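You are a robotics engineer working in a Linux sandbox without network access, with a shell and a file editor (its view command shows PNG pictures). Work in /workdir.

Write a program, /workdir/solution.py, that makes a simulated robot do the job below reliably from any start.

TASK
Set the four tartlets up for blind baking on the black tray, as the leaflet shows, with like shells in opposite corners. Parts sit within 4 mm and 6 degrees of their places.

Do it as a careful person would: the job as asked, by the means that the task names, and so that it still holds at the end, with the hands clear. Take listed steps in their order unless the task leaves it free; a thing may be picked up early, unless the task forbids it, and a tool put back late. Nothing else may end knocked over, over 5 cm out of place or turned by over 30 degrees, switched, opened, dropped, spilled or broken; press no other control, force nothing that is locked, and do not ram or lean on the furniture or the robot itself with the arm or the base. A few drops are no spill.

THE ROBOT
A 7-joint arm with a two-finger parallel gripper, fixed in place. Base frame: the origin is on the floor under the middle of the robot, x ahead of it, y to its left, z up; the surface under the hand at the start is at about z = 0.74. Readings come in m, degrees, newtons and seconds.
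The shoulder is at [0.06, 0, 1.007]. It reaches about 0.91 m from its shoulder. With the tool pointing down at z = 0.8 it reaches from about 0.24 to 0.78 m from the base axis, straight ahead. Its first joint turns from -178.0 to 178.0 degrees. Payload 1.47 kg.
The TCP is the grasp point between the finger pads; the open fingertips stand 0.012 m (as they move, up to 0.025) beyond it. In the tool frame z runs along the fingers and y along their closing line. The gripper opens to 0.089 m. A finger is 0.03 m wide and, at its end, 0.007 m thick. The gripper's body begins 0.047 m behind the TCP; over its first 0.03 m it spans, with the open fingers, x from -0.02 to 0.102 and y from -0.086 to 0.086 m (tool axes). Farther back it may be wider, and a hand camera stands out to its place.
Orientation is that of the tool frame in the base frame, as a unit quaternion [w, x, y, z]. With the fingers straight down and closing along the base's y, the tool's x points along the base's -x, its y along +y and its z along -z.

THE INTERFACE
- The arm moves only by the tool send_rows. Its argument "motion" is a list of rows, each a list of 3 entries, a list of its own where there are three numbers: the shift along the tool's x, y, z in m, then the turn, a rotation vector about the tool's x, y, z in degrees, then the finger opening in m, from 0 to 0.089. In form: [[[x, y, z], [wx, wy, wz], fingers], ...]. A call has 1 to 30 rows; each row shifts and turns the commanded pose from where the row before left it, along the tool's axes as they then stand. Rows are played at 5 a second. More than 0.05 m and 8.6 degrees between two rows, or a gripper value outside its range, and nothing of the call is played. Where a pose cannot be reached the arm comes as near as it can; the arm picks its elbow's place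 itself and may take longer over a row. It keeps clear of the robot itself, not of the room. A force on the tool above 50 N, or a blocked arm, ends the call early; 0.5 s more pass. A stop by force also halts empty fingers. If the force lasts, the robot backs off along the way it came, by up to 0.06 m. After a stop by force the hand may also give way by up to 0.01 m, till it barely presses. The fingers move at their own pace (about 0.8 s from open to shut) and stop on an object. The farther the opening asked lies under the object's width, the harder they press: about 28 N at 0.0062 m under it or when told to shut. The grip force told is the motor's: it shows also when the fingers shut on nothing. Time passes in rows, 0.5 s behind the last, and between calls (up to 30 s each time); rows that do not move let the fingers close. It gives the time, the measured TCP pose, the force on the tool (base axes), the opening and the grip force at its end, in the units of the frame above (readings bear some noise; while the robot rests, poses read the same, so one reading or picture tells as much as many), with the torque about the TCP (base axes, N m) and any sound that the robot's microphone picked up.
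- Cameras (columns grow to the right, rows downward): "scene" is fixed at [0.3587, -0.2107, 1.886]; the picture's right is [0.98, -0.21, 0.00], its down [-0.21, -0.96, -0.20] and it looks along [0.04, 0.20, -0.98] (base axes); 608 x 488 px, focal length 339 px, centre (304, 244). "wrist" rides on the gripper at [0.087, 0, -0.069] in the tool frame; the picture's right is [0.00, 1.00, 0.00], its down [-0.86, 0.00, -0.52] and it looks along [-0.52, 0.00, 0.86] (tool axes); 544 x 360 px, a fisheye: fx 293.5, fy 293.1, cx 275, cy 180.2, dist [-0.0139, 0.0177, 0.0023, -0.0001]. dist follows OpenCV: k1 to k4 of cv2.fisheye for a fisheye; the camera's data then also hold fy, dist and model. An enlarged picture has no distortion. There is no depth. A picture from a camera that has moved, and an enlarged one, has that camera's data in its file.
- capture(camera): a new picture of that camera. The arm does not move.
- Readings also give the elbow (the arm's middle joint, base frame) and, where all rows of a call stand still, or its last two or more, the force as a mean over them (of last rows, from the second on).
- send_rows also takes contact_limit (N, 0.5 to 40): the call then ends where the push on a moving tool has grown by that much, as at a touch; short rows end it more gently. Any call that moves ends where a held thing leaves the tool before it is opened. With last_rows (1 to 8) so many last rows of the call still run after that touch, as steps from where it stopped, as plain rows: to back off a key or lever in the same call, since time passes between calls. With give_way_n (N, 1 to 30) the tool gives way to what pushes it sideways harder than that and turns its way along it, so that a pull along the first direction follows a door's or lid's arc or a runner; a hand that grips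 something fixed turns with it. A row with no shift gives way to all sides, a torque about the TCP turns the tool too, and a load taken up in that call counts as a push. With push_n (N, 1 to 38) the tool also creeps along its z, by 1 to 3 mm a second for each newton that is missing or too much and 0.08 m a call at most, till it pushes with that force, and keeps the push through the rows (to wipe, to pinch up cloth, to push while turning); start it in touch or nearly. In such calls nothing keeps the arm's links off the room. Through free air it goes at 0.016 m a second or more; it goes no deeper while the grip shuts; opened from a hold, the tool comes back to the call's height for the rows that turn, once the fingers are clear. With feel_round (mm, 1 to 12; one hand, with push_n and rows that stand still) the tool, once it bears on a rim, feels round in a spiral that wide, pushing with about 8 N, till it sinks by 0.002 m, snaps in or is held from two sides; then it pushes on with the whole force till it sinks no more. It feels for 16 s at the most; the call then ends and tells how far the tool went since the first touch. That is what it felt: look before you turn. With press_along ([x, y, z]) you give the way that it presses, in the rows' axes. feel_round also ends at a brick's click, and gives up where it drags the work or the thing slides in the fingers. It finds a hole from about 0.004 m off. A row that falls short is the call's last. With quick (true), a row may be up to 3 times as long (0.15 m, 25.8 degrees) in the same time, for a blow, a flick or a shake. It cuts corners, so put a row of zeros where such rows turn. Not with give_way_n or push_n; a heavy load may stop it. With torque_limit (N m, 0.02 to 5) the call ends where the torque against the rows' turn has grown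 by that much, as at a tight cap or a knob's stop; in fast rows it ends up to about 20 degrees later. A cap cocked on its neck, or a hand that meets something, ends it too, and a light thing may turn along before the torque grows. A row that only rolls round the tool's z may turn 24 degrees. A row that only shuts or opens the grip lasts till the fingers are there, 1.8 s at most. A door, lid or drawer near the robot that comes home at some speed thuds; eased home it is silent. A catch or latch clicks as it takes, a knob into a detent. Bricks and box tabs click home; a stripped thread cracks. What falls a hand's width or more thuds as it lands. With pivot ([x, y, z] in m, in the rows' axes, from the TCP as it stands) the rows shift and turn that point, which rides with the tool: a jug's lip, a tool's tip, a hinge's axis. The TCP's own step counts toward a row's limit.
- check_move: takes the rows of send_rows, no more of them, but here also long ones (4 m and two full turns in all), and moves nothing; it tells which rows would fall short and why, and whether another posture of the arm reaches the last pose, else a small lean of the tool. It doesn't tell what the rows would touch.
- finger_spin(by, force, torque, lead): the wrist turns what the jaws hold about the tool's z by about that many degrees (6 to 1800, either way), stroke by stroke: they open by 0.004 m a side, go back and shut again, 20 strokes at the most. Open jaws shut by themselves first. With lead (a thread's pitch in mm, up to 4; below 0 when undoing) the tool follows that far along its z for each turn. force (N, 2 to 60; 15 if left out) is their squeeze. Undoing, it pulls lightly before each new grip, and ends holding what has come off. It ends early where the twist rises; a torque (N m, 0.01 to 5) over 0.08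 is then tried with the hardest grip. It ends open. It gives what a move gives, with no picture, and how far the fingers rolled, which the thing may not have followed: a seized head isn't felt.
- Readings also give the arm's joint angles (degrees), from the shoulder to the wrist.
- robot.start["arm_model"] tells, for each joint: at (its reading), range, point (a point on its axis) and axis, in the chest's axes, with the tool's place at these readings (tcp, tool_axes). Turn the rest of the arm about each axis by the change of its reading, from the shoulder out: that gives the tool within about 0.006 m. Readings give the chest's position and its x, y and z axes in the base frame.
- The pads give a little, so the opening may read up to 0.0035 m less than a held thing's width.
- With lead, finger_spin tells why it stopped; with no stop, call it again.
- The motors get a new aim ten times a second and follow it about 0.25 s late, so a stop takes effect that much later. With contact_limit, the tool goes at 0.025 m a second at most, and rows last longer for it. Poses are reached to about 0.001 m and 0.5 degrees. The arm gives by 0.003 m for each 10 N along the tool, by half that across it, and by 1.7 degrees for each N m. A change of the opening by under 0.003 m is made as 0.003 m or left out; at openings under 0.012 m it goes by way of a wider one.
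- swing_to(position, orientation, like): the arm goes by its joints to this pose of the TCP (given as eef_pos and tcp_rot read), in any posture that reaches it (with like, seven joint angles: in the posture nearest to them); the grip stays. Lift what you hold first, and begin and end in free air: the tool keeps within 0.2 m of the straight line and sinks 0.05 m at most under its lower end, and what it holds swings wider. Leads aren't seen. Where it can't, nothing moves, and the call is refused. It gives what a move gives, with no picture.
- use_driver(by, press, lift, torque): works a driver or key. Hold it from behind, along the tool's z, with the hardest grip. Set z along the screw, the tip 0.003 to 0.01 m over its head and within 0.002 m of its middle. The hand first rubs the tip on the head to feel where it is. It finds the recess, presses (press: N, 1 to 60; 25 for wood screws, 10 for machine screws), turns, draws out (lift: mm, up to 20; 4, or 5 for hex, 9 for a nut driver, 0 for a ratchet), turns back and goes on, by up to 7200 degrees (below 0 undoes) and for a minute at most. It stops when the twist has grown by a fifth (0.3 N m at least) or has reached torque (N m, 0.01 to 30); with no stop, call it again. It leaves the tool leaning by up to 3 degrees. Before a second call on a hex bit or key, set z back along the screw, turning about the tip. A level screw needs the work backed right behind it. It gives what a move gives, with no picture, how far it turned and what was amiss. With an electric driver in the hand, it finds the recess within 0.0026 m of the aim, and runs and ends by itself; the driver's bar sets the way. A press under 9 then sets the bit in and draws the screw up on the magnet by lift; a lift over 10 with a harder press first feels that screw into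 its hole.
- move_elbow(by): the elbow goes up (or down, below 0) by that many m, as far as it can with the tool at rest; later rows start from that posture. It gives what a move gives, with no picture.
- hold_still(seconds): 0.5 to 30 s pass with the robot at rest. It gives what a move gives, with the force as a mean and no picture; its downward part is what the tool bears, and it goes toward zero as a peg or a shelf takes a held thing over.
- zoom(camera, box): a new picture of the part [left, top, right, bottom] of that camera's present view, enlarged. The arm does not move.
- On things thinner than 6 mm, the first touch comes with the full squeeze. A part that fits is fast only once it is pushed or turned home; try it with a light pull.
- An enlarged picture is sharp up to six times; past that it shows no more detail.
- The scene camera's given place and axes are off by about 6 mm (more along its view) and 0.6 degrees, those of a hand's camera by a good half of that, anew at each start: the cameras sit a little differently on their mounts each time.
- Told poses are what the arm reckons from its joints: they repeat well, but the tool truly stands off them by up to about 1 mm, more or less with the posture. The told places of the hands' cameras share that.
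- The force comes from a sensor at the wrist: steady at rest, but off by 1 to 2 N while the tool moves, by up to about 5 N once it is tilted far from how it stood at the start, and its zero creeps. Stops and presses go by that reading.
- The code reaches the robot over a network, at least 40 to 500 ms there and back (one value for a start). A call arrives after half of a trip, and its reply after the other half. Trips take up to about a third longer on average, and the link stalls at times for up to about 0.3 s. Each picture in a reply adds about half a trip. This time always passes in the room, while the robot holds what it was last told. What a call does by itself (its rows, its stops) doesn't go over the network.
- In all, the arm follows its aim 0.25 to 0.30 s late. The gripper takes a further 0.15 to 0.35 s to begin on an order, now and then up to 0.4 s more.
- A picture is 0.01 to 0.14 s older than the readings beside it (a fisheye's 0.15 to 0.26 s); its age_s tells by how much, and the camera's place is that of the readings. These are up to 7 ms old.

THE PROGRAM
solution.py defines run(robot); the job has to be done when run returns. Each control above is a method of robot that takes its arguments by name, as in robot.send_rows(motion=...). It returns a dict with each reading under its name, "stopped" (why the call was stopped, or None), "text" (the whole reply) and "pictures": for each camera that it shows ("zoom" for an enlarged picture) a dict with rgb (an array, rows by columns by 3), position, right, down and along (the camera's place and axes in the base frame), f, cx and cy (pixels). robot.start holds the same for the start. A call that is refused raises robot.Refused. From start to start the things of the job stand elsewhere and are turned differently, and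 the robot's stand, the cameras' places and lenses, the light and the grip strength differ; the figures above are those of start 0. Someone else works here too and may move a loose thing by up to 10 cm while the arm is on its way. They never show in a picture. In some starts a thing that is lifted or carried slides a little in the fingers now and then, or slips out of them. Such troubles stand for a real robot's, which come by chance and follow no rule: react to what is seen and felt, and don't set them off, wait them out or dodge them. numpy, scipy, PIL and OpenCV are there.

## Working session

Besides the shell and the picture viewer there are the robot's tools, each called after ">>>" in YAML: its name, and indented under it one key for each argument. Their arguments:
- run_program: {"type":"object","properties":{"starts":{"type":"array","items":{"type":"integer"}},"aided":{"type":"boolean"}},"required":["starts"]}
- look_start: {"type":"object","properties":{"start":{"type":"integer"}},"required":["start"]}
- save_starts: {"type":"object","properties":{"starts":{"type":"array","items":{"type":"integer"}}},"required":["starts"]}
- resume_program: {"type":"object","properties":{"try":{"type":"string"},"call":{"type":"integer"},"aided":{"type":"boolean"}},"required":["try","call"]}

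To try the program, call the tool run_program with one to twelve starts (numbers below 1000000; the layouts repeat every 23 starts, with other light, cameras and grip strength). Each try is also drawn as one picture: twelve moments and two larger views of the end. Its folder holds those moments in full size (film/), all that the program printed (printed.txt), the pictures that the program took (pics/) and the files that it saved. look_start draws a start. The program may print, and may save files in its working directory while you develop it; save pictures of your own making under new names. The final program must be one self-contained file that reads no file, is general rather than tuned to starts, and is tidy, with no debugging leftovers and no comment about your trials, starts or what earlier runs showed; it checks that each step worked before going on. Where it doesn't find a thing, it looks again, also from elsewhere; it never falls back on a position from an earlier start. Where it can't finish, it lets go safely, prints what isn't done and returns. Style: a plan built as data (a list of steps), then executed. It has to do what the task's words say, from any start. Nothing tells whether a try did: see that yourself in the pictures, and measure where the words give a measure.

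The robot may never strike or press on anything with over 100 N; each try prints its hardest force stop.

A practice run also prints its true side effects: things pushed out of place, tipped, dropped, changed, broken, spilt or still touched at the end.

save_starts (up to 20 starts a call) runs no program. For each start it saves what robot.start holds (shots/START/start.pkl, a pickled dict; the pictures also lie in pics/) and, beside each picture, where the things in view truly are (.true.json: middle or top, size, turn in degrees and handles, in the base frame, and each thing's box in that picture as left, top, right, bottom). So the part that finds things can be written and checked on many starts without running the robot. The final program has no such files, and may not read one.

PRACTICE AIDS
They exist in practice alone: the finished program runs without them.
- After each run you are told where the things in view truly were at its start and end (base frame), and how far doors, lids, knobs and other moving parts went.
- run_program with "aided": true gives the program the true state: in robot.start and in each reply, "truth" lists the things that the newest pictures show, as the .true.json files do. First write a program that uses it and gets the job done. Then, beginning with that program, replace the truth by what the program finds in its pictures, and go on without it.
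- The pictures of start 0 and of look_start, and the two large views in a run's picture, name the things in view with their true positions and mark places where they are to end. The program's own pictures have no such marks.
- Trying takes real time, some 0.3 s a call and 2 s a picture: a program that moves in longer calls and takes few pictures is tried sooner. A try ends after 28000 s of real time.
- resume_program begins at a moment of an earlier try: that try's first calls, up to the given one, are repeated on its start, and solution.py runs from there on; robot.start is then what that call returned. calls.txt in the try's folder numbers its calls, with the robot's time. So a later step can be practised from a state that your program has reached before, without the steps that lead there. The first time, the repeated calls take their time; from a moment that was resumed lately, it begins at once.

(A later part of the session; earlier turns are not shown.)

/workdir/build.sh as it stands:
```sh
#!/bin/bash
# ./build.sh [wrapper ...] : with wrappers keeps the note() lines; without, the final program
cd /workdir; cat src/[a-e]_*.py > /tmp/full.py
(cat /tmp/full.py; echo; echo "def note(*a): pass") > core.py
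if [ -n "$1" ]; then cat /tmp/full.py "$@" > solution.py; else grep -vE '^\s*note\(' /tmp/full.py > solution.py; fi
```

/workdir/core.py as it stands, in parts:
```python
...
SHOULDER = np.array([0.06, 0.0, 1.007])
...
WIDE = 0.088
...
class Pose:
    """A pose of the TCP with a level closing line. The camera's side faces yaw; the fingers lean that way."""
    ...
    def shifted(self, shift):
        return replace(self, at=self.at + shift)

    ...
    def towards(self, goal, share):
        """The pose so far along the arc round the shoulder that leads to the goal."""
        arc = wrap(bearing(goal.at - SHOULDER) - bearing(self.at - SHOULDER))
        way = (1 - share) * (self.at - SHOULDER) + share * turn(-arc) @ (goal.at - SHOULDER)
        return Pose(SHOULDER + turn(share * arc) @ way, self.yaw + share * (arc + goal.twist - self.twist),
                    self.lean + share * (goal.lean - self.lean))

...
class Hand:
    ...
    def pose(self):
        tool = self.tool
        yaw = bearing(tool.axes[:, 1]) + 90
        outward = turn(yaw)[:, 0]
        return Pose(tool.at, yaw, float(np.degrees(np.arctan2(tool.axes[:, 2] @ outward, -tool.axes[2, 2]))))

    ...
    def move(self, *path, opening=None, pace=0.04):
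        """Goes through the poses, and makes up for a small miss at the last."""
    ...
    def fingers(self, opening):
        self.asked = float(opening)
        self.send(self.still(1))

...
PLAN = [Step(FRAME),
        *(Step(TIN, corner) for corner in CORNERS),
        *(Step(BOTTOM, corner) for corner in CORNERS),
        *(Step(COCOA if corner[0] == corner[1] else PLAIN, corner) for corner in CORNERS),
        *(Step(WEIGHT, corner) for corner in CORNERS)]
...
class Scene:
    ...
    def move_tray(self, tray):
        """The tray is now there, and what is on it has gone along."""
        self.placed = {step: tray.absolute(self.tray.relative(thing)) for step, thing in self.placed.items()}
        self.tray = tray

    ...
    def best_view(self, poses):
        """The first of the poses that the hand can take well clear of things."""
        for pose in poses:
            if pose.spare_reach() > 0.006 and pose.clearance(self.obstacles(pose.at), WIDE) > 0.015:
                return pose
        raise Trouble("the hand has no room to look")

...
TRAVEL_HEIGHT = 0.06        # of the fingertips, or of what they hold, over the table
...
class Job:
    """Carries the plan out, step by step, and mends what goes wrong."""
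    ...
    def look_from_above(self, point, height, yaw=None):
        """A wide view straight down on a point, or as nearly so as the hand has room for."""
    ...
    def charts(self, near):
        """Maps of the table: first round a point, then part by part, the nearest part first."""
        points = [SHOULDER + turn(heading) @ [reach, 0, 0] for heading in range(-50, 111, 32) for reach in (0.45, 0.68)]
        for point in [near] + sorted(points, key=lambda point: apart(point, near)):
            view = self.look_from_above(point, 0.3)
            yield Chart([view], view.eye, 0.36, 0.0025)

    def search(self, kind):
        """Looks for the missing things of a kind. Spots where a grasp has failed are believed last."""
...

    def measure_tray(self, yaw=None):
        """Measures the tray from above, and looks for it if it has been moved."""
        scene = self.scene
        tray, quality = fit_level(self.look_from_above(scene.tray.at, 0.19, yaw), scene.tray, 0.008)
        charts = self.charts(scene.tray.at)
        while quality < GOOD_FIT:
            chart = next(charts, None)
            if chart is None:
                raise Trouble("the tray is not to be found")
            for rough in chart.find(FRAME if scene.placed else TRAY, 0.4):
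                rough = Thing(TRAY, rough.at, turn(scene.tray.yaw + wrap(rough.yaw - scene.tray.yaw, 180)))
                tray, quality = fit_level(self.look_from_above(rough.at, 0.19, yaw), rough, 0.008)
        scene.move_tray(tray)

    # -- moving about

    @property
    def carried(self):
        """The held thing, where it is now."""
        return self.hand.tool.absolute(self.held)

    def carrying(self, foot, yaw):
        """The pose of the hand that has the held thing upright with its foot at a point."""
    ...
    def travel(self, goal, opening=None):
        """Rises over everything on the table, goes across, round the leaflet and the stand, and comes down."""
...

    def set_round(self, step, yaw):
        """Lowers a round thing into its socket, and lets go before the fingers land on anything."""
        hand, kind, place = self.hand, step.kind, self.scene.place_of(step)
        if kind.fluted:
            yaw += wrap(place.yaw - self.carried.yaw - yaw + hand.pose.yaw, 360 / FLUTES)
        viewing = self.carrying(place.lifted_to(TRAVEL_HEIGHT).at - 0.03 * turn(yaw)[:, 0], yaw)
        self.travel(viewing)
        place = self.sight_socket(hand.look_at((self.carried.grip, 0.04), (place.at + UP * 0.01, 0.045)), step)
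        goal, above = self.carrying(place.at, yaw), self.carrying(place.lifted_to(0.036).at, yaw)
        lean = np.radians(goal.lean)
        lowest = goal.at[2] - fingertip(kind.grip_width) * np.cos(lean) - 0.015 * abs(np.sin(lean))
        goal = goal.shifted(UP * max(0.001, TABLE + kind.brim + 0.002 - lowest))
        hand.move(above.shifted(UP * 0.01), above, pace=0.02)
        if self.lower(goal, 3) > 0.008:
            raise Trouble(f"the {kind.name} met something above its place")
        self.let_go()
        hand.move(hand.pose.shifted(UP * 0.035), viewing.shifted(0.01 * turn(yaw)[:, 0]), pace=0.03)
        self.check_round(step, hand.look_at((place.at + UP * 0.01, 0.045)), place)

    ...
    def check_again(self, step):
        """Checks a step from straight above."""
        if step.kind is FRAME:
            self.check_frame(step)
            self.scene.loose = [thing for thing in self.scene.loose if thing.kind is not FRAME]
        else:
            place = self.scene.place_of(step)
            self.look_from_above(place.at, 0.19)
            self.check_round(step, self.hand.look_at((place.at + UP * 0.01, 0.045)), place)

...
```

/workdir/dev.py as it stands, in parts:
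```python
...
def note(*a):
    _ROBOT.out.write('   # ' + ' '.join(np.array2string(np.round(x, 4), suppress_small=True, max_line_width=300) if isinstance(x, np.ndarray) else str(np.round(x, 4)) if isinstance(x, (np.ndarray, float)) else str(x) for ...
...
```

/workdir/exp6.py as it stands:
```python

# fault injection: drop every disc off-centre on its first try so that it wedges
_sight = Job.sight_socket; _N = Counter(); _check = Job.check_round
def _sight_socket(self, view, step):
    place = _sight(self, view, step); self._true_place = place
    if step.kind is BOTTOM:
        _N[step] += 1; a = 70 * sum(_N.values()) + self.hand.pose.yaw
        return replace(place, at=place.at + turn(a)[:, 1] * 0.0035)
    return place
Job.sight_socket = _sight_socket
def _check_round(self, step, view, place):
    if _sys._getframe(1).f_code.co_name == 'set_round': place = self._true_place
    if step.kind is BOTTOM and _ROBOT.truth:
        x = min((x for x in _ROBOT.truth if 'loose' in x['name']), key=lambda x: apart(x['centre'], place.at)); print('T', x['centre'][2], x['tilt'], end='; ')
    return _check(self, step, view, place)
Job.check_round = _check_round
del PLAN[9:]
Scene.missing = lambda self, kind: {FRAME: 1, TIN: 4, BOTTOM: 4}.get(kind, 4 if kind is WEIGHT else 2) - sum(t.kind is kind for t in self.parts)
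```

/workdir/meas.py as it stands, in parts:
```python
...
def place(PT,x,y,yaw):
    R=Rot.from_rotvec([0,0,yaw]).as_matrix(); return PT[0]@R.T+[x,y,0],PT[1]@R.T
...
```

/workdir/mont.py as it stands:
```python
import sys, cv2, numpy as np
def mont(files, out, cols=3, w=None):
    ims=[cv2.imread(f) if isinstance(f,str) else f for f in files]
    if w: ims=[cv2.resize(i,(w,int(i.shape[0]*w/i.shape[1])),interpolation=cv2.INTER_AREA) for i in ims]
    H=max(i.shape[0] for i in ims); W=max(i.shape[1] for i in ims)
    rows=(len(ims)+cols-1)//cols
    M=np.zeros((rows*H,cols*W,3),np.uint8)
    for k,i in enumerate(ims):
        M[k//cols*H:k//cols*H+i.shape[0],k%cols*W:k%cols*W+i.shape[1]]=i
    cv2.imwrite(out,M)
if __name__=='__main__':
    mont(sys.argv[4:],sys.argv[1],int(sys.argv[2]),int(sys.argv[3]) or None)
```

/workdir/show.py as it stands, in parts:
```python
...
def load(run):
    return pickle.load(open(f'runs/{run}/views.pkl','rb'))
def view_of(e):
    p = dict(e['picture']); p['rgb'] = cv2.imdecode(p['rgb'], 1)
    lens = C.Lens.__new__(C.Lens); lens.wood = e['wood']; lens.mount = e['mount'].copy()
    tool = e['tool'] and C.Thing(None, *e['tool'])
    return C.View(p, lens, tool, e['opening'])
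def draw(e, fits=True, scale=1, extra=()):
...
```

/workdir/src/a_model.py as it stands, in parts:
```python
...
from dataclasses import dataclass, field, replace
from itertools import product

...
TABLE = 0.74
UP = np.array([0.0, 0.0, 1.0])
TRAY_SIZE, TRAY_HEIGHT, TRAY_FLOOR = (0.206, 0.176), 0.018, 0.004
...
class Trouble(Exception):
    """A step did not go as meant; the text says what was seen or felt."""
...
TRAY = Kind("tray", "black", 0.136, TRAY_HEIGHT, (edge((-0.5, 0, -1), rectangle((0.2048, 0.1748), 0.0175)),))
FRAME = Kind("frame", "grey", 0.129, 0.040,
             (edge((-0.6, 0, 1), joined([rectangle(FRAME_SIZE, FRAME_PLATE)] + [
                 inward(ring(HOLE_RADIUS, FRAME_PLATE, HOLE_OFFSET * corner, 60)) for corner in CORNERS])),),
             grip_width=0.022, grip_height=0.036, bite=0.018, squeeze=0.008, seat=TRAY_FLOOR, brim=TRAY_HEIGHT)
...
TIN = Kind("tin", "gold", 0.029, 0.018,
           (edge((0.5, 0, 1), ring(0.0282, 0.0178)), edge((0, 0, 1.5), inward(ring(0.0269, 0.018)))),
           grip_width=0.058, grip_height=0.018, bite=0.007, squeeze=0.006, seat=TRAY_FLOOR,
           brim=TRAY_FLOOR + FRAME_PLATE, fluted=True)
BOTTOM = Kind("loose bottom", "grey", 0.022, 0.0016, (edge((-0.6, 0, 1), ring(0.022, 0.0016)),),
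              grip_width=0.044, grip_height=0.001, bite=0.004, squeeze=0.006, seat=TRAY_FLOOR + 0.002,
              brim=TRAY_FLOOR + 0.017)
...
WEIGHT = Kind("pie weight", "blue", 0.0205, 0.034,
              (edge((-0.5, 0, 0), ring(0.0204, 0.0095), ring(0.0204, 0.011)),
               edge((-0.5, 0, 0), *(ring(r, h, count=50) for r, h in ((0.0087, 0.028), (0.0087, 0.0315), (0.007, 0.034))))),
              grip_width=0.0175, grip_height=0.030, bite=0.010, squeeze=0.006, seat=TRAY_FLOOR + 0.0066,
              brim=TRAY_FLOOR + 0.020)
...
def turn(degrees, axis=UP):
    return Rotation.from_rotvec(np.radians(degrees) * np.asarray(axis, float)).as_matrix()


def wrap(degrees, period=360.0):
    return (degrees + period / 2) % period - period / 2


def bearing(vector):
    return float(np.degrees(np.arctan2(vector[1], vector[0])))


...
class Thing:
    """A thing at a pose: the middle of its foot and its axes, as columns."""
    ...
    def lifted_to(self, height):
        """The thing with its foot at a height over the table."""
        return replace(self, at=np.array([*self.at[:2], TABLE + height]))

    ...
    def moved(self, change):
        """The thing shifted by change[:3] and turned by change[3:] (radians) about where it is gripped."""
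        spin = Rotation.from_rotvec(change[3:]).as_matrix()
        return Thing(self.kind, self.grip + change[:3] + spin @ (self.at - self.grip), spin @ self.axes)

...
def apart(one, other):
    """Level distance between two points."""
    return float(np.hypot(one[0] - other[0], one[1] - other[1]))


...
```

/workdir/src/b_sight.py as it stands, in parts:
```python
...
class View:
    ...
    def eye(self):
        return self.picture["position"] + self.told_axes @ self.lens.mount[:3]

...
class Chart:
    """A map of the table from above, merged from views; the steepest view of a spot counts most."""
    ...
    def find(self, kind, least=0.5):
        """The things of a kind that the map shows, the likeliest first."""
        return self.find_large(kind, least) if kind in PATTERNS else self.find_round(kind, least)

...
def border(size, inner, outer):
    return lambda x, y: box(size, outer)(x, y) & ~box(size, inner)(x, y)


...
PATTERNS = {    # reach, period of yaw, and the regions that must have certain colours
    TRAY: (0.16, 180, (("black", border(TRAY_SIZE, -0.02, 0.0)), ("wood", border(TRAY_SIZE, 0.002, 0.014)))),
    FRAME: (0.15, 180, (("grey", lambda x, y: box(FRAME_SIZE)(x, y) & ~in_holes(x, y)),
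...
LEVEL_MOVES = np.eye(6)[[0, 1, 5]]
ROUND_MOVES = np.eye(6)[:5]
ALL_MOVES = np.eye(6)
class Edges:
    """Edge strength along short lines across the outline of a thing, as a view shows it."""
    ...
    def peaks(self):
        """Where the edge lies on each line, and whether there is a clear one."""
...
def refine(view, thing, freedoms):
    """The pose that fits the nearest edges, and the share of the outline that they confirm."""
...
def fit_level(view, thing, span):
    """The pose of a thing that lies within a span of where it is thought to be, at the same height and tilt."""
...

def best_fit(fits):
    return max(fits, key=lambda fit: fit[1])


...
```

>>> run_program:
  starts: [70,73]
  aided: true

```text
start 70: the program ran to its end; ended at 414 s after 209 calls; force stops 0; side effects: none; picture: runs/022_start70/film.png
truly, at the start (base frame, m): baking tray middle [0.571, 0.082, 0.749], turned -90.0 degrees; tin frame middle [0.62, 0.368, 0.76], turned 146.0 degrees; fluted tin middle [0.394, 0.364, 0.749], turned 133.0 degrees; fluted tin middle [0.409, 0.237, 0.749], turned -50.0 degrees; fluted tin middle [0.405, 0.525, 0.749], turned 142.0 degrees; fluted tin middle [0.419, 0.111, 0.749], turned 150.0 degrees; loose bottom middle [0.373, -0.115, 0.755], turned -79.0 degrees; loose bottom middle [0.388, -0.19, 0.755], turned -79.0 degrees; loose bottom middle [0.402, -0.265, 0.755], turned -79.0 degrees; loose bottom middle [0.416, -0.339, 0.755], turned -79.0 degrees; plain tartlet shell middle [0.397, 0.008, 0.749], turned 143.0 degrees; cocoa tartlet shell middle [0.521, -0.188, 0.749], turned 171.0 degrees; cocoa tartlet shell middle [0.496, -0.314, 0.749], turned -99.0 degrees; plain tartlet shell middle [0.633, -0.251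, 0.749], turned 85.0 degrees; pie weight middle [0.477, -0.098, 0.757], turned 78.0 degrees; pie weight middle [0.621, -0.135, 0.757], turned 35.0 degrees
truly, at the end (base frame, m): baking tray middle [0.571, 0.082, 0.749], turned -90.0 degrees; tin frame middle [0.572, 0.083, 0.764], turned 90.0 degrees; fluted tin middle [0.613, 0.03, 0.753], turned 89.0 degrees; fluted tin middle [0.53, 0.03, 0.753], turned -73.0 degrees; fluted tin middle [0.614, 0.134, 0.753], turned 108.0 degrees; fluted tin middle [0.531, 0.135, 0.753], turned 127.0 degrees; loose bottom middle [0.531, 0.135, 0.747], turned -19.0 degrees; loose bottom middle [0.531, 0.03, 0.747], turned -24.0 degrees; loose bottom middle [0.613, 0.029, 0.747], turned -7.0 degrees; loose bottom middle [0.614, 0.134, 0.747], turned 0.0 degrees; plain tartlet shell middle [0.397, 0.008, 0.749], turned 143.0 degrees; cocoa tartlet shell middle [0.521, -0.188, 0.749], turned 171.0 degrees; cocoa tartlet shell middle [0.496, -0.314, 0.749], turned -99.0 degrees; plain tartlet shell middle [0.633, -0.251, 0.749], turned 85.0 degrees; pie weight middle [0.477, -0.098, 0.757], turned 78.0 degrees; pie weight middle [0.621, -0.135, 0.757], turned 35.0 degrees
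T 0.751 15; loose bottom into corner (1, 1): the loose bottom does not sit in its place
T 0.751 15; loose bottom into corner (1, 1): the loose bottom does not sit in its place
T 0.747 0; T 0.752 18; loose bottom into corner (-1, 1): the loose bottom does not sit in its place
T 0.752 18; loose bottom into corner (-1, 1): the loose bottom does not sit in its place
T 0.747 0; T 0.747 0; T 0.747 0; T 0.747 0; T 0.747 0; T 0.747 0; T 0.747 0; the four tartlets are set up

start 73: the program ran to its end; ended at 325 s after 159 calls; force stops 0; side effects: none; picture: runs/022_start73/film.png
truly, at the start (base frame, m): baking tray middle [0.55, -0.059, 0.749], turned 80.0 degrees; tin frame middle [0.604, 0.282, 0.76], turned 85.0 degrees; fluted tin middle [0.627, 0.107, 0.749], turned 87.0 degrees; fluted tin middle [0.415, 0.247, 0.749], turned -112.0 degrees; fluted tin middle [0.414, 0.481, 0.749], turned -90.0 degrees; fluted tin middle [0.45, 0.134, 0.749], turned -124.0 degrees; loose bottom middle [0.4, -0.169, 0.755], turned -93.0 degrees; loose bottom middle [0.396, -0.245, 0.755], turned -93.0 degrees; loose bottom middle [0.392, -0.321, 0.755], turned -93.0 degrees; loose bottom middle [0.389, -0.397, 0.755], turned -93.0 degrees; plain tartlet shell middle [0.667, -0.44, 0.749], turned 93.0 degrees; cocoa tartlet shell middle [0.55, -0.239, 0.749], turned -84.0 degrees; cocoa tartlet shell middle [0.617, -0.517, 0.749], turned -90.0 degrees; plain tartlet shell middle [0.57, -0.404, 0.749], turned 83.0 degrees; pie weight middle [0.375, -0.07, 0.757], turned -57.0 degrees; pie weight middle [0.69, -0.239, 0.757], turned -8.0 degrees
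truly, at the end (base frame, m): baking tray middle [0.55, -0.059, 0.749], turned 80.0 degrees; tin frame middle [0.549, -0.06, 0.764], turned 80.0 degrees; fluted tin middle [0.58, -0.119, 0.753], turned 61.0 degrees; fluted tin middle [0.499, -0.103, 0.753], turned -154.0 degrees; fluted tin middle [0.599, -0.016, 0.753], turned -138.0 degrees; fluted tin middle [0.517, -0.001, 0.753], turned -156.0 degrees; loose bottom middle [0.518, -0.001, 0.747], turned -11.0 degrees; loose bottom middle [0.498, -0.103, 0.747], turned -29.0 degrees; loose bottom middle [0.58, -0.119, 0.747], turned -31.0 degrees; loose bottom middle [0.598, -0.015, 0.747], turned -13.0 degrees; plain tartlet shell middle [0.667, -0.44, 0.749], turned 93.0 degrees; cocoa tartlet shell middle [0.55, -0.239, 0.749], turned -84.0 degrees; cocoa tartlet shell middle [0.617, -0.517, 0.749], turned -90.0 degrees; plain tartlet shell middle [0.57, -0.404, 0.749], turned 83.0 degrees; pie weight middle [0.375, -0.07, 0.757], turned -57.0 degrees; pie weight middle [0.69, -0.239, 0.757], turned -8.0 degrees
T 0.747 0; T 0.747 0; T 0.747 0; T 0.747 0; T 0.747 0; T 0.747 0; T 0.747 0; T 0.747 0; the four tartlets are set up
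```

```bash
cd /workdir; awk '/TROUBLE/{n++} n==1' runs/022_start70/trace.txt | grep -v "# view\|# fit\|zoom\|capture" | cut -c1-170 | head -34
```

```text
   # TROUBLE the loose bottom does not sit in its place
   # STEP loose bottom into corner (1, 1)
   # state at call 108
109 move send_rows 4  t226.5 p[0.5112, 0.1345, 0.8312] F[-0.2, -0.4, 0.1] T[0.06, -0.02, 0.01] o0.0511 g0.1 q[-12, 13, 29, 127, -9, 41, 22]  
110 move send_rows 10  t229.2 p[0.5318, 0.0755, 0.8262] F[-0.2, -0.1, 0.3] T[0.02, 0.01, 0.02] o0.0881 g0.1 q[18, 9, -19, 146, -51, -10, 44]  
112 move send_rows 7  t231.4 p[0.4918, 0.123, 0.8263] F[0.1, 0.0, 0.4] T[-0.01, 0.05, 0.01] o0.0881 g0.1 q[51, 6, -46, 153, -47, -13, 39]  
   # check loose bottom into corner (1, 1) [-5.0429  1.1815  0.    ] 0.0 0.9917
   # grasp tin -10.0 0 -15.0 6.1535
115 move send_rows 10  t234.8 p[0.5303, 0.1332, 0.7968] F[0.3, 0.0, -0.1] T[0.0, 0.05, 0.0] o0.0759 g0.0 q[-2, 19, 18, 123, -10, 38, 17]  
   # examined [0.5303 0.1343 0.744 ] 0.0 0.9458
117 move send_rows 4  t236.5 p[0.5303, 0.134, 0.7977] F[0.2, 0.2, 0.4] T[-0.03, 0.04, 0.01] o0.0699 g0.0 q[-3, 19, 19, 123, -10, 38, 17]  
118 feel send_rows 10  t239.2 p[0.5303, 0.1344, 0.7758] F[0.2, 0.1, 0.5] T[-0.01, 0.03, 0.01] o0.0699 g0.0 q[-2, 22, 18, 123, -11, 35, 18]  
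119 fingers send_rows 1 IN fluted ti [ 1  0 23] tilt0 t240.6 p[0.5303, 0.1344, 0.7761] F[0.3, 0.2, 0.6] T[-0.03, 0.06, 0.01] o0.0573 g17.4 q[-2, 22, 18, 123, -11, 35, 18]
120 move send_rows 10 IN fluted ti [ 1  0 23] tilt0 t243.3 p[0.5705, 0.0827, 0.832] F[0.0, 0.3, 0.4] T[-0.03, 0.01, 0.01] o0.0573 g17.8 q[-7, 19, 17, 116, -8, 45, 8]  
121 feel send_rows 26 IN loose bot [ 1  0 18] tilt0 t249.1 p[0.5702, 0.0819, 0.8029] F[0.4, -0.2, 0.3] T[0.05, 0.07, 0.01] o0.0573 g17.4 q[-6, 23, 16, 116, -9, 41, 9]  
   # touch [-0.1667 -0.3052 -0.1992]
122 move send_rows 13 IN loose bot [ 1  1 18] tilt0 t252.3 p[0.57, 0.0829, 0.8032] F[0.4, 0.5, 0.1] T[-0.08, 0.06, 0.01] o0.0573 g17.4 q[-6, 23, 16, 116, -9, 41, 10]  
123 move send_rows 14 IN fluted ti [ 0  0 23] tilt0 t255.8 p[0.5712, 0.0823, 0.8188] F[0.6, 0.1, 0.1] T[-0.01, 0.1, 0.01] o0.0573 g17.7 q[-6, 21, 16, 115, -8, 44, 8]  
124 move send_rows 9 IN fluted ti [ 0  0 23] tilt1 t258.3 p[0.4991, 0.13, 0.8321] F[0.4, -0.4, 0.2] T[0.06, 0.06, 0.01] o0.0573 g17.2 q[-3, 10, 20, 129, -5, 42, 14]  
126 move send_rows 7 IN fluted ti [ 0  0 24] tilt0 t260.5 p[0.5298, 0.1348, 0.8086] F[0.4, 0.3, -0.2] T[-0.04, 0.07, 0.02] o0.0573 g17.3 q[-5, 18, 21, 123, -10, 40, 16]  
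127 feel send_rows 28 IN fluted ti [ 1  0 23] tilt0 t266.8 p[0.5303, 0.1351, 0.7765] F[0.2, 0.4, 0.6] T[-0.06, 0.04, 0.0] o0.0573 g17.0 q[-3, 22, 19, 123, -12, 35, 18]  
   # touch [-0.0026  0.4812 -0.5992]
128 fingers send_rows 1  t268.0 p[0.5303, 0.135, 0.7766] F[0.4, 0.2, 0.7] T[-0.03, 0.06, 0.01] o0.0651 g0.1 q[-3, 22, 19, 123, -12, 35, 18]  
129 move send_rows 7  t270.0 p[0.5095, 0.1322, 0.8319] F[0.8, 0.1, 0.5] T[-0.01, 0.13, 0.01] o0.0651 g0.0 q[-5, 12, 22, 126, -7, 42, 15]  
   # check tin into corner (1, 1) [-0.1495  0.4558  0.    ] 0.0 0.9333
131 move send_rows 10  t273.4 p[0.4922, 0.1237, 0.8263] F[0.3, 0.1, -0.2] T[-0.01, 0.02, 0.01] o0.0881 g0.0 q[28, 3, -15, 156, -12, -11, 10]  
   # check loose bottom into corner (1, 1) [ 0.2761 -0.3328  0.    ] 0.0 0.9167
   # STEP loose bottom into corner (-1, 1)
   # state at call 133
   # grasp loose bottom -30.0 0 0.0 1.0
134 move send_rows 20  t278.5 p[0.3872, -0.1895, 0.7938] F[0.6, 0.1, 0.2] T[-0.02, 0.08, 0.01] o0.0622 g0.0 q[52, 15, -80, 146, 28, 33, 9]  
   # examined [ 0.3872 -0.1907  0.754 ] 0.0 1.0
136 move send_rows 4  t280.1 p[0.3878, -0.1909, 0.7927] F[0.3, 0.2, 0.3] T[-0.03, 0.05, 0.02] o0.0559 g0.1 q[50, 16, -78, 146, 28, 34, 8]  
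137 feel send_rows 9  t282.5 p[0.3864, -0.191, 0.7743] F[0.6, -0.1, 0.2] T[0.02, 0.09, 0.01] o0.0559 g0.0 q[42, 17, -69, 146, 33, 31, 5]  
```

View /workdir/runs/022_start70/film.png

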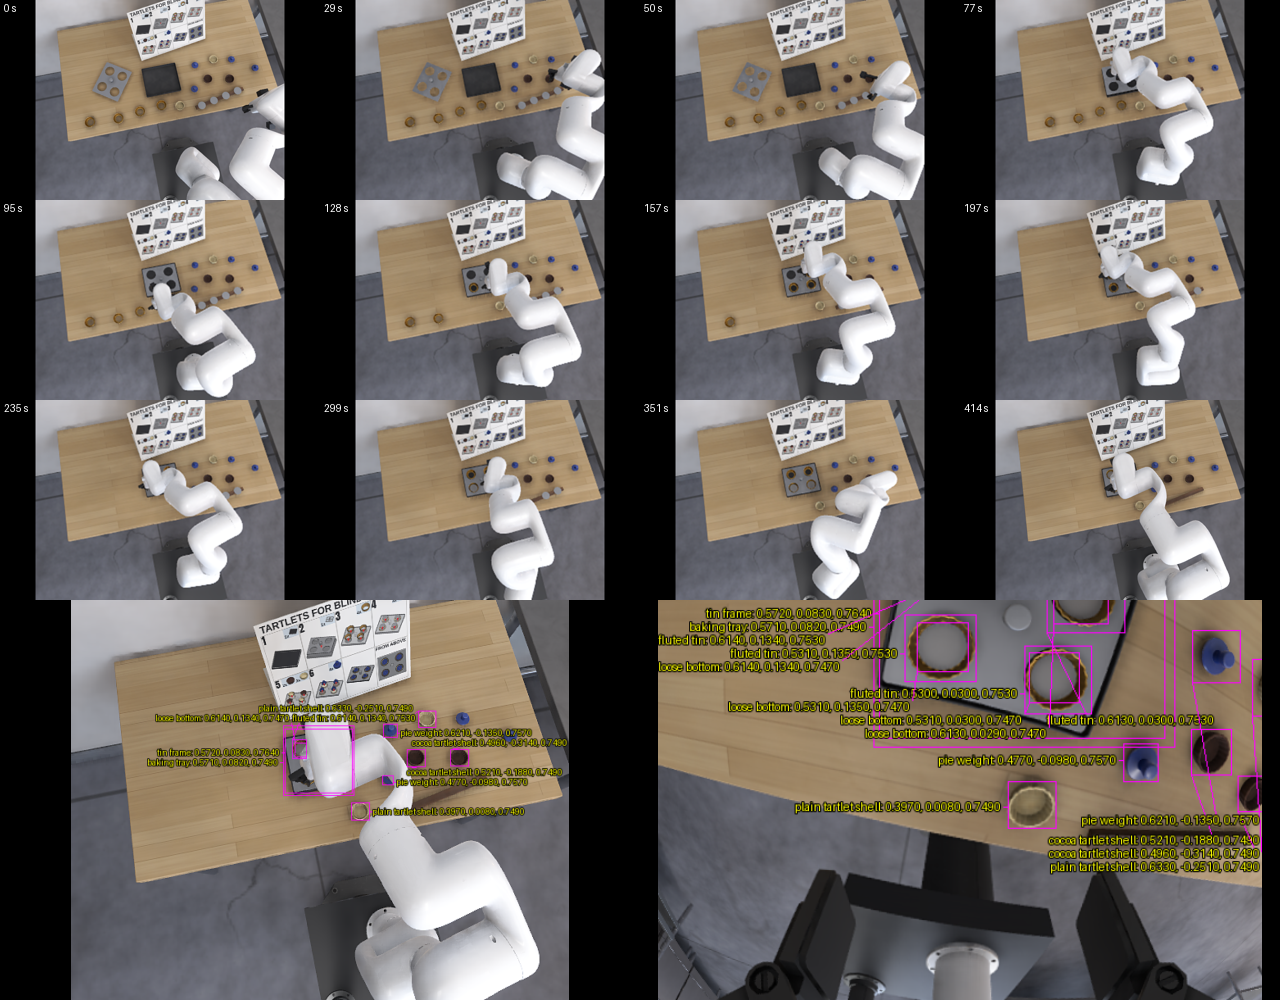

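```bash
cd /workdir && grep -h "fit [0-9]* tray" runs/012*/trace.txt runs/022*/trace.txt | awk '{print $NF}' | tr '\n' ' '; echo; grep -h "# check" runs/012*/trace.txt runs/022*/trace.txt | grep -v frame | python3 -c "
import sys,re,numpy as np,collections
d=collections.defaultdict(list)
for l in sys.stdin:
    k=l.split('check ')[1].split(' into')[0]; v=np.array(re.search(r'\[(.*)\]',l).group(1).split(),float); d[k].append((round(np.hypot(*v[:2]),1), round(float(l.split()[-1]),2)))
for k,v in d.items(): print(k, ' '.join('%.1f/%.2f'%x for x in sorted(v)))
"; cat ds.py
```

```text
1.00 0.55 0.55 0.70 0.60 0.56 1.00 1.00 0.77 0.98 0.80 0.98 0.77 0.68 1.00 
tin 0.3/0.95 0.3/0.95 0.4/0.91 0.4/0.93 0.5/0.90 0.5/0.93 0.5/0.97 0.6/0.93 0.6/0.95 0.7/0.98 0.8/0.75 0.8/0.89 1.0/0.78 1.1/0.85 1.2/0.88 1.3/0.77 1.3/0.78 1.4/0.78 1.4/0.78 1.4/0.80 1.5/0.79 2.3/0.82
loose bottom 0.3/0.93 0.4/0.84 0.4/0.92 0.5/0.85 0.5/0.95 0.6/0.95 0.6/0.97 0.7/0.92 0.8/0.73 0.9/0.78 0.9/0.95 1.0/0.48 1.0/0.94 1.0/0.95 1.1/0.91 1.2/0.93 1.2/0.95 1.2/0.95 1.2/0.95 1.2/0.96 1.3/0.91 1.5/0.91 1.5/0.94 1.5/0.97 1.6/0.96 1.8/0.92 1.9/0.95 3.1/0.47 4.6/0.97 4.7/0.97 4.8/1.00 5.2/0.99
cocoa shell 0.4/0.68 0.8/0.67 0.8/0.69 1.7/0.67
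plain shell 0.4/0.88 0.4/0.89 0.9/0.81 1.5/0.85
pie weight 0.1/0.85 0.2/0.76 0.2/0.88 0.7/0.75 0.7/0.85 1.0/0.79 1.4/0.64 1.7/0.84
import show, glob, numpy as np, core as C
NAMES={'TIN':'fluted','BOTTOM':'loose','PLAIN':'plain','COCOA':'cocoa','WEIGHT':'weight','FRAME':'frame','TRAY':'tray'}
def truth(e,k,at):
    K=getattr(C,k); c=at+C.UP*K.height/2
    cand=[x for x in e['truth'] if NAMES[k] in x['name']]
    x=min(cand,key=lambda x:np.linalg.norm(c-x['centre'])) if cand else None
    return x if x and np.linalg.norm(c-x['centre'])<.02 else None
def samples(pattern,phase):
    """phase: pick / held / seated"""
    for d in sorted(sum((glob.glob('runs/'+p) for p in pattern.split()),[])):
        L=show.load(d[5:])
        for n,e in enumerate(L):
            F=[f for f in e['fits'] if f[0] in NAMES and f[0] not in('TRAY','FRAME')]
            if n<14 or not F: continue
            f=F[-1]; ph='held' if f[1][2]>.775 else 'seated' if len(e['fits'])==1 and min(abs(f[1][2]-.74),abs(f[1][2]-.754))>.001 else 'pick'
            if ph!=phase: continue
            x=truth(e,f[0],f[1])
            if x: yield d[5:]+':%d'%n,e,f[0],C.Thing(getattr(C,f[0]),f[1].copy(),f[2]),x
```

```bash
cd /workdir && grep -H "fit [0-9]* tray" runs/012*/trace.txt runs/022*/trace.txt | awk '{print $1,$4,$NF}' | tr '\n' ';'; python3 - <<'E'
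import show, cv2, numpy as np, core as C
from mont import mont
fs=[]
for run in ('012_start50','022_start70'):
    L=show.load(run)
    es=[e for e in L if any(f[0]=='TRAY' and f[4]<.78 for f in e['fits'])][:1]
    for e in es:
        f=[f for f in e['fits'] if f[0]=='TRAY'][0]; v=show.view_of(e); t=C.Thing(C.TRAY,f[1],f[2])
        ed=C.Edges(v,t,.0013); off,clear=ed.peaks(); img=show.draw(e,False,2)
        for p,o,c in zip(ed.start,off,clear): cv2.circle(img,tuple(((p+.5)*2).astype(int)),2,(0,255,0) if c and abs(o)<1.4 else (0,0,255) if not c else (255,0,0),-1)
        cv2.imwrite(f'/tmp/{run}.png',img[60:660,200:900]); fs.append(f'/tmp/{run}.png')
mont(fs,'/tmp/m.png',2,700)
E
```

```text
runs/012_start50/trace.txt: 11 1.00;runs/012_start50/trace.txt: 37 0.55;runs/012_start50/trace.txt: 40 0.55;runs/012_start50/trace.txt: 46 0.70;runs/012_start50/trace.txt: 49 0.60;runs/012_start50/trace.txt: 52 0.56;runs/012_start50/trace.txt: 58 1.00;runs/012_start50/trace.txt: 61 1.00;runs/012_start53/trace.txt: 11 0.77;runs/012_start55/trace.txt: 11 0.98;runs/012_start55/trace.txt: 44 0.80;runs/022_start70/trace.txt: 11 0.98;runs/022_start70/trace.txt: 30 0.77;runs/022_start70/trace.txt: 41 0.68;runs/022_start73/trace.txt: 11 1.00;
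```

View /tmp/m.png

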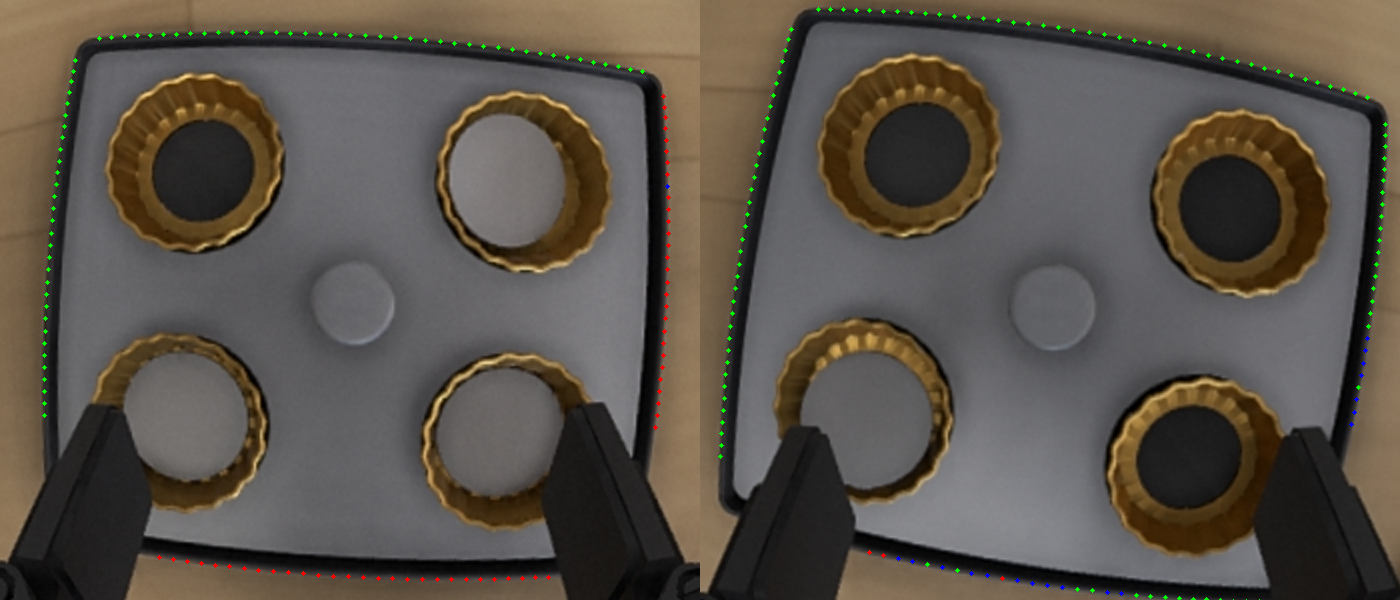

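```bash
cd /workdir && python3 - <<'E'
import show, glob, numpy as np, core as C
F4=np.eye(6)[[0,1,2,5]]
for d in sorted(glob.glob('runs/01[12]*')+glob.glob('runs/022*')):
    for n,e in enumerate(show.load(d[5:])):
        fs=[f for f in e['fits'] if f[0]=='TRAY']
        if not fs or not e['truth'] or not e['tool']: continue
        x=[x for x in e['truth'] if 'tray' in x['name']]
        if not x: continue
        f=fs[-1]; v=show.view_of(e); t=C.Thing(C.TRAY,f[1],f[2])
        if C.apart(v.eye,t.at)>.03: continue
        a,q=C.refine(v,t,F4)
        print(d[9:],n,'q %.2f -> %.2f'%(f[4],q),'err',np.round((t.at-x[0]['centre'])[:2]*1000,1),np.round((a.at-x[0]['centre'])[:2]*1000,1),'dz %.1f'%((a.at[2]-.74)*1000))
E
```

```text
start50 11 q 1.00 -> 1.00 err [0.8 1. ] [0.9 1.2] dz -0.7
start50 37 q 0.55 -> 1.00 err [0.3 0.2] [1.4 0.9] dz -1.7
start50 40 q 0.55 -> 1.00 err [ 0.2 -0.2] [1.3 0.5] dz -1.8
start50 46 q 0.70 -> 0.99 err [1.  0.7] [1.8 1. ] dz -1.4
start50 49 q 0.60 -> 1.00 err [0.8 0.6] [1.7 1. ] dz -1.5
start50 52 q 0.56 -> 1.00 err [-0.1  0.2] [1.2 1. ] dz -2.1
start50 58 q 1.00 -> 1.00 err [2.1 1.1] [2.1 1.1] dz -0.1
start50 61 q 1.00 -> 1.00 err [2.2 1.2] [2.2 1.2] dz 0.1
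start53 11 q 0.77 -> 1.00 err [-0.7  1.2] [0.1 1.1] dz -1.3
start55 11 q 0.98 -> 1.00 err [ 1.2 -0.1] [1.1 0. ] dz -0.4
start55 44 q 0.80 -> 0.98 err [ 1.  -0.6] [ 1.1 -0.1] dz -1.0
start70 11 q 0.98 -> 1.00 err [-0.5  0.9] [-0.4  0.6] dz -0.7
start70 30 q 0.77 -> 1.00 err [-0.6 -0.1] [-0.2  0.4] dz -1.2
start70 41 q 0.68 -> 1.00 err [-0.7 -0.5] [-0.2  0.1] dz -1.3
start73 11 q 1.00 -> 1.00 err [-1.4  1.7] [-1.3  1.8] dz -0.6
```

```bash
cd /workdir && cat > ed.py <<'E'
def sub(f, a, b):
    s = open(f).read(); assert s.count(a) == 1, (f, a[:60], s.count(a)); open(f, 'w').write(s.replace(a, b))
def between(f, a, b, new):
    s = open(f).read(); i = s.index(a); j = s.index(b, i) if b else len(s); open(f, 'w').write(s[:i] + new + s[j:])
A, B, C, D, E = (f'src/{n}.py' for n in ('a_model', 'b_sight', 'c_hand', 'd_scene', 'e_job'))
E
python3 - <<'E'
from ed import *
sub(B, '''def best_fit(fits):''', '''def fit_tray(view, tray):
    """The tray's pose from straight above. Its height is left free, which takes up small errors of scale."""
    tray, quality = refine(view, fit_level(view, tray, 0.008)[0], UPRIGHT_MOVES)
    return tray.lifted_to(0.0), quality


def best_fit(fits):''')
sub(B, 'ROUND_MOVES = np.eye', 'UPRIGHT_MOVES = np.eye(6)[[0, 1, 2, 5]]\nROUND_MOVES = np.eye')
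between(E, '    def measure_tray(', '    # -- moving about', '''    def measure_tray(self, yaw=None):
        """Measures the tray from above, and looks for it if it has been moved."""
        scene = self.scene
        sightings = (rough for chart in self.charts(scene.tray.at) for rough in chart.find(TRAY, 0.25))
        for rough in chain([scene.tray], sightings):
            rough = Thing(TRAY, rough.at, turn(scene.tray.yaw + wrap(rough.yaw - scene.tray.yaw, 180)))
            tray, quality = fit_tray(self.look_from_above(rough.at, 0.19, yaw), rough)
            if quality > 0.7:
                return scene.move_tray(tray)
        raise Trouble("the tray is not to be found")

''')
sub(A, 'from itertools import product', 'from itertools import chain, product')
sub(E, '''            self.look_from_above(place.at, 0.19)
            self.check_round''', '''            yaws = bearing(place.at - SHOULDER) + np.array([0, 40, -40, 80, -80])
            poses = (Pose(place.lifted_to(0.09).at - 0.025 * turn(yaw)[:, 0], yaw) for yaw in yaws)
            self.travel(self.scene.best_view(poses), WIDE)
            self.check_round''')
sub(E, '"""Checks a step from straight above."""', '"""Goes back to a step\'s place and checks it."""')
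sub(B, '''("black", border(TRAY_SIZE, -0.02, 0.0))''', '''("not wood", border(TRAY_SIZE, -0.02, 0.0))''') if 0 else None
E
python3 - <<'E'
import subprocess; subprocess.run('./build.sh',shell=True,cwd='/workdir')
import sys; sys.path.insert(0,'/workdir')
import show, glob, numpy as np, core as C
for d in ('012_start50','012_start55','022_start70'):
    for n,e in enumerate(show.load(d)):
        v=show.view_of(e) if e['tool'] and e['truth'] and e['picture'].get('model')=='fisheye' else None
        if v is None or v.eye[2]<.92 or n<10: continue
        x=[x for x in e['truth'] if 'tray' in x['name']]
        if not x: continue
        C.note=lambda *a: out.append((a[1],np.round((a[2]-x[0]['centre'])[:2]*1000),round(a[4],2))); out=[]
        ch=C.Chart([v],v.eye,.36,.0025); ch.find(C.TRAY); ch.find(C.FRAME); print(d,n,round(v.eye[2],2),round(C.apart(v.eye,x[0]['centre']),2),out)
E
```

```text
012_start50 11 0.93 0.0 [('tray', array([1., 1.]), 0.91), ('frame', array([ 66., 208.]), 0.12)]
012_start50 12 0.92 0.38 [('tray', array([ 40., 191.]), 0.16), ('frame', array([ 57., 341.]), 0.87)]
012_start50 14 0.93 0.0 [('tray', array([ 4., 20.]), 0.33), ('frame', array([1., 3.]), 0.97)]
012_start50 36 1.04 0.06 [('tray', array([-0.,  1.]), 0.3), ('frame', array([2., 1.]), 0.68)]
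012_start50 37 0.93 0.0 [('tray', array([2., 1.]), 0.26), ('frame', array([2., 1.]), 0.65)]
012_start50 39 1.04 0.45 [('tray', array([-189., -267.]), 0.24), ('frame', array([-254., -380.]), 0.35)]
012_start50 40 0.93 0.0 [('tray', array([2., 1.]), 0.26), ('frame', array([2., 1.]), 0.65)]
012_start50 41 0.93 0.07 [('tray', array([2., 0.]), 0.24), ('frame', array([2., 0.]), 0.66)]
012_start50 44 1.04 0.07 [('tray', array([-0.,  1.]), 0.29), ('frame', array([2., 1.]), 0.69)]
012_start50 45 1.04 0.1 [('tray', array([1., 2.]), 0.31), ('frame', array([1., 2.]), 0.65)]
012_start50 46 0.93 0.0 [('tray', array([ -1., -21.]), 0.25), ('frame', array([1., 2.]), 0.65)]
012_start50 48 1.04 0.24 [('tray', array([1., 0.]), 0.34), ('frame', array([1., 3.]), 0.62)]
012_start50 49 0.93 0.0 [('tray', array([3., 1.]), 0.25), ('frame', array([3., 1.]), 0.65)]
012_start50 51 1.04 0.08 [('tray', array([1., 2.]), 0.3), ('frame', array([1., 2.]), 0.73)]
012_start50 52 0.93 0.0 [('tray', array([2., 2.]), 0.26), ('frame', array([2., 2.]), 0.65)]
012_start50 54 1.04 0.08 [('tray', array([1., 2.]), 0.33), ('frame', array([1., 2.]), 0.7)]
012_start50 55 1.04 0.1 [('tray', array([1., 2.]), 0.33), ('frame', array([1., 2.]), 0.66)]
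012_start50 56 1.04 0.22 [('tray', array([150., -98.]), 0.08), ('frame', array([ 222., -118.]), 0.38)]
012_start50 57 1.04 0.17 [('tray', array([-12., -19.]), 0.24), ('frame', array([3., 1.]), 0.66)]
012_start50 58 0.93 0.0 [('tray', array([ -0., -21.]), 0.25), ('frame', array([2., 1.]), 0.65)]
012_start50 60 1.04 0.31 [('tray', array([ 5., 16.]), 0.3), ('frame', array([ 3., -1.]), 0.69)]
012_start50 61 0.93 0.0 [('tray', array([ -1., -22.]), 0.23), ('frame', array([4., 3.]), 0.64)]
012_start55 11 0.93 0.01 [('tray', array([2., 1.]), 0.88), ('frame', array([-128.,  141.]), 0.38)]
012_start55 12 0.92 0.3 [('tray', array([-9., 18.]), 0.17), ('frame', array([-174.,  236.]), 0.91)]
012_start55 14 0.93 0.0 [('tray', array([-16.,  18.]), 0.3), ('frame', array([2., 0.]), 0.98)]
012_start55 43 1.04 0.17 [('tray', array([2., 1.]), 0.37), ('frame', array([ 2., -1.]), 0.62)]
012_start55 44 0.93 0.01 [('tray', array([ 2., -0.]), 0.24), ('frame', array([ 2., -0.]), 0.64)]
022_start70 11 0.93 0.0 [('tray', array([-1., -2.]), 0.91), ('frame', array([ 44., 166.]), 0.23)]
022_start70 14 0.93 0.0 [('tray', array([ -0., -17.]), 0.31), ('frame', array([-0.,  0.]), 0.99)]
022_start70 30 0.93 0.0 [('tray', array([-1.,  1.]), 0.27), ('frame', array([-1.,  1.]), 0.83)]
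022_start70 31 0.93 0.07 [('tray', array([ 0., -1.]), 0.28), ('frame', array([0., 1.]), 0.77)]
022_start70 36 0.93 0.07 [('tray', array([ 1., -1.]), 0.27), ('frame', array([ 1., -1.]), 0.78)]
022_start70 41 0.93 0.0 [('tray', array([-0.,  1.]), 0.27), ('frame', array([-0., -1.]), 0.75)]
022_start70 42 0.93 0.06 [('tray', array([-2.,  2.]), 0.28), ('frame', array([ 0., -1.]), 0.71)]
022_start70 47 0.93 0.06 [('tray', array([-1.,  2.]), 0.29), ('frame', array([1., 2.]), 0.72)]
022_start70 55 0.93 0.07 [('tray', array([ 1., -3.]), 0.27), ('frame', array([ 1., -0.]), 0.58)]
022_start70 57 0.93 0.06 [('tray', array([-2.,  2.]), 0.29), ('frame', array([ 0., -1.]), 0.57)]
022_start70 59 0.93 0.07 [('tray', array([-1., -0.]), 0.24), ('frame', array([-1., -0.]), 0.61)]
022_start70 61 0.93 0.07 [('tray', array([ 1., -2.]), 0.18), ('frame', array([1., 1.]), 0.52)]
```

```bash
cd /workdir && python3 - <<'E'
from ed import *
sub(E, '''        scene = self.scene
        sightings = (rough for chart in self.charts(scene.tray.at) for rough in chart.find(TRAY, 0.25))
''', '''        scene = self.scene
        pattern = FRAME if scene.placed else TRAY
        sightings = (rough for chart in self.charts(scene.tray.at) for rough in chart.find(pattern, 0.4))
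''')
E
cat > exp7.py <<'E'

# random fault injection
_RNG = None; _FAULT = {}; _DONE = set(); _NOW = [None]
_co = Job.carry_out
def _co2(self, step, after):
    global _RNG
    if _RNG is None:
        _RNG = np.random.default_rng(int(abs(_ROBOT.start['pictures']['wrist']['f']) * 1000) + SEED)
        for s in PLAN:
            if _RNG.random() < RATE: _FAULT[s] = str(_RNG.choice(KINDS if s.kind is not FRAME else ['early', 'offset', 'mid']))
    _NOW[0] = _FAULT.get(step) if step not in _DONE else None; _NOW[1:] = [step]
    if _NOW[0] == 'tray':
        _DONE.add(step); t = self.scene.tray; print('INJECT tray')
        self.scene.move_tray(Thing(TRAY, t.at + turn(_RNG.uniform(120, 240))[:, 0] * .07, turn(t.yaw + 8)))
    return _co(self, step, after)
Job.carry_out = _co2
_tr = Job.travel
def _travel(self, goal, opening=None):
    if self.held and _NOW[0] in ('early', 'mid') and _sys._getframe(1).f_code.co_name.startswith('set_'):
        hand, kind = self.hand, _NOW[0]; _NOW[0] = None; _DONE.add(_NOW[1])
        up = hand.pose.shifted(UP * (_RNG.uniform(.02, .045) if kind == 'early' else TABLE + TRAVEL_HEIGHT - self.carried.at[2]))
        hand.move(up, pace=.03)
        share = _RNG.uniform(.1, 1)
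        if kind == 'mid': hand.move(up.towards(goal.shifted(UP * (up.at[2] - goal.at[2])), share), pace=.03)
        hand.fingers(hand.opening + .006); print('INJECT', kind, np.round(share, 1), end=' ')
        raise Trouble('slip')
    return _tr(self, goal, opening)
Job.travel = _travel
_ss = Job.sight_socket; _cr = Job.check_round; _lo = Job.lower
def _ss2(self, view, step):
    place = self._true = _ss(self, view, step)
    if _NOW[0] == 'offset':
        _NOW[0] = None; _DONE.add(step); d = _RNG.uniform(.004, .008); print('INJECT offset', step.kind.name, round(d * 1000), end=' ')
        return replace(place, at=place.at + turn(_RNG.uniform(0, 360))[:, 1] * d)
    return place
Job.sight_socket = _ss2
def _cr2(self, step, view, place):
    if _sys._getframe(1).f_code.co_name == 'set_round': place = self._true
    try: _cr(self, step, view, place)
    finally:
        if _ROBOT.truth:
            key = {TIN: 'fluted', BOTTOM: 'loose', WEIGHT: 'weight'}.get(step.kind, 'shell')
            x = min((x for x in _ROBOT.truth if key in x['name']), key=lambda x: apart(x['centre'], place.at), default=None)
            if x:
                note('TRUTH', x['name'], x['centre'], x['tilt'], step in self.scene.placed)
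                if x['tilt'] > 2 and apart(x['centre'], place.at) < .03: print('[tilt', x['tilt'], 'ACCEPTED]' if step in self.scene.placed else 'caught]', end=' ')
Job.check_round = _cr2
_mt = Job.measure_tray
def _mt2(self, yaw=None):
    _mt(self, yaw)
    if _NOW[0] == 'offset' and _NOW[1].kind is FRAME and yaw is not None:
        _NOW[0] = None; _DONE.add(_NOW[1]); print('INJECT frame offset'); self.scene.tray.at = self.scene.tray.at + turn(_RNG.uniform(0, 360))[:, 1] * .0035
Job.measure_tray = _mt2
_print = print
def print(*a, **k):
    _print(*[str(x).replace('into corner ', '').replace('the commanded pose is now the measured one', '')[:90] for x in a], **k); note('PRINT', *a)
E
cat > cfg.py <<'E'
SEED, RATE, KINDS = 0, .4, ['early', 'mid', 'mid', 'offset', 'offset', 'tray']
E
./build.sh dev.py exp7.py cfg.py
```

```text
(no output)
```

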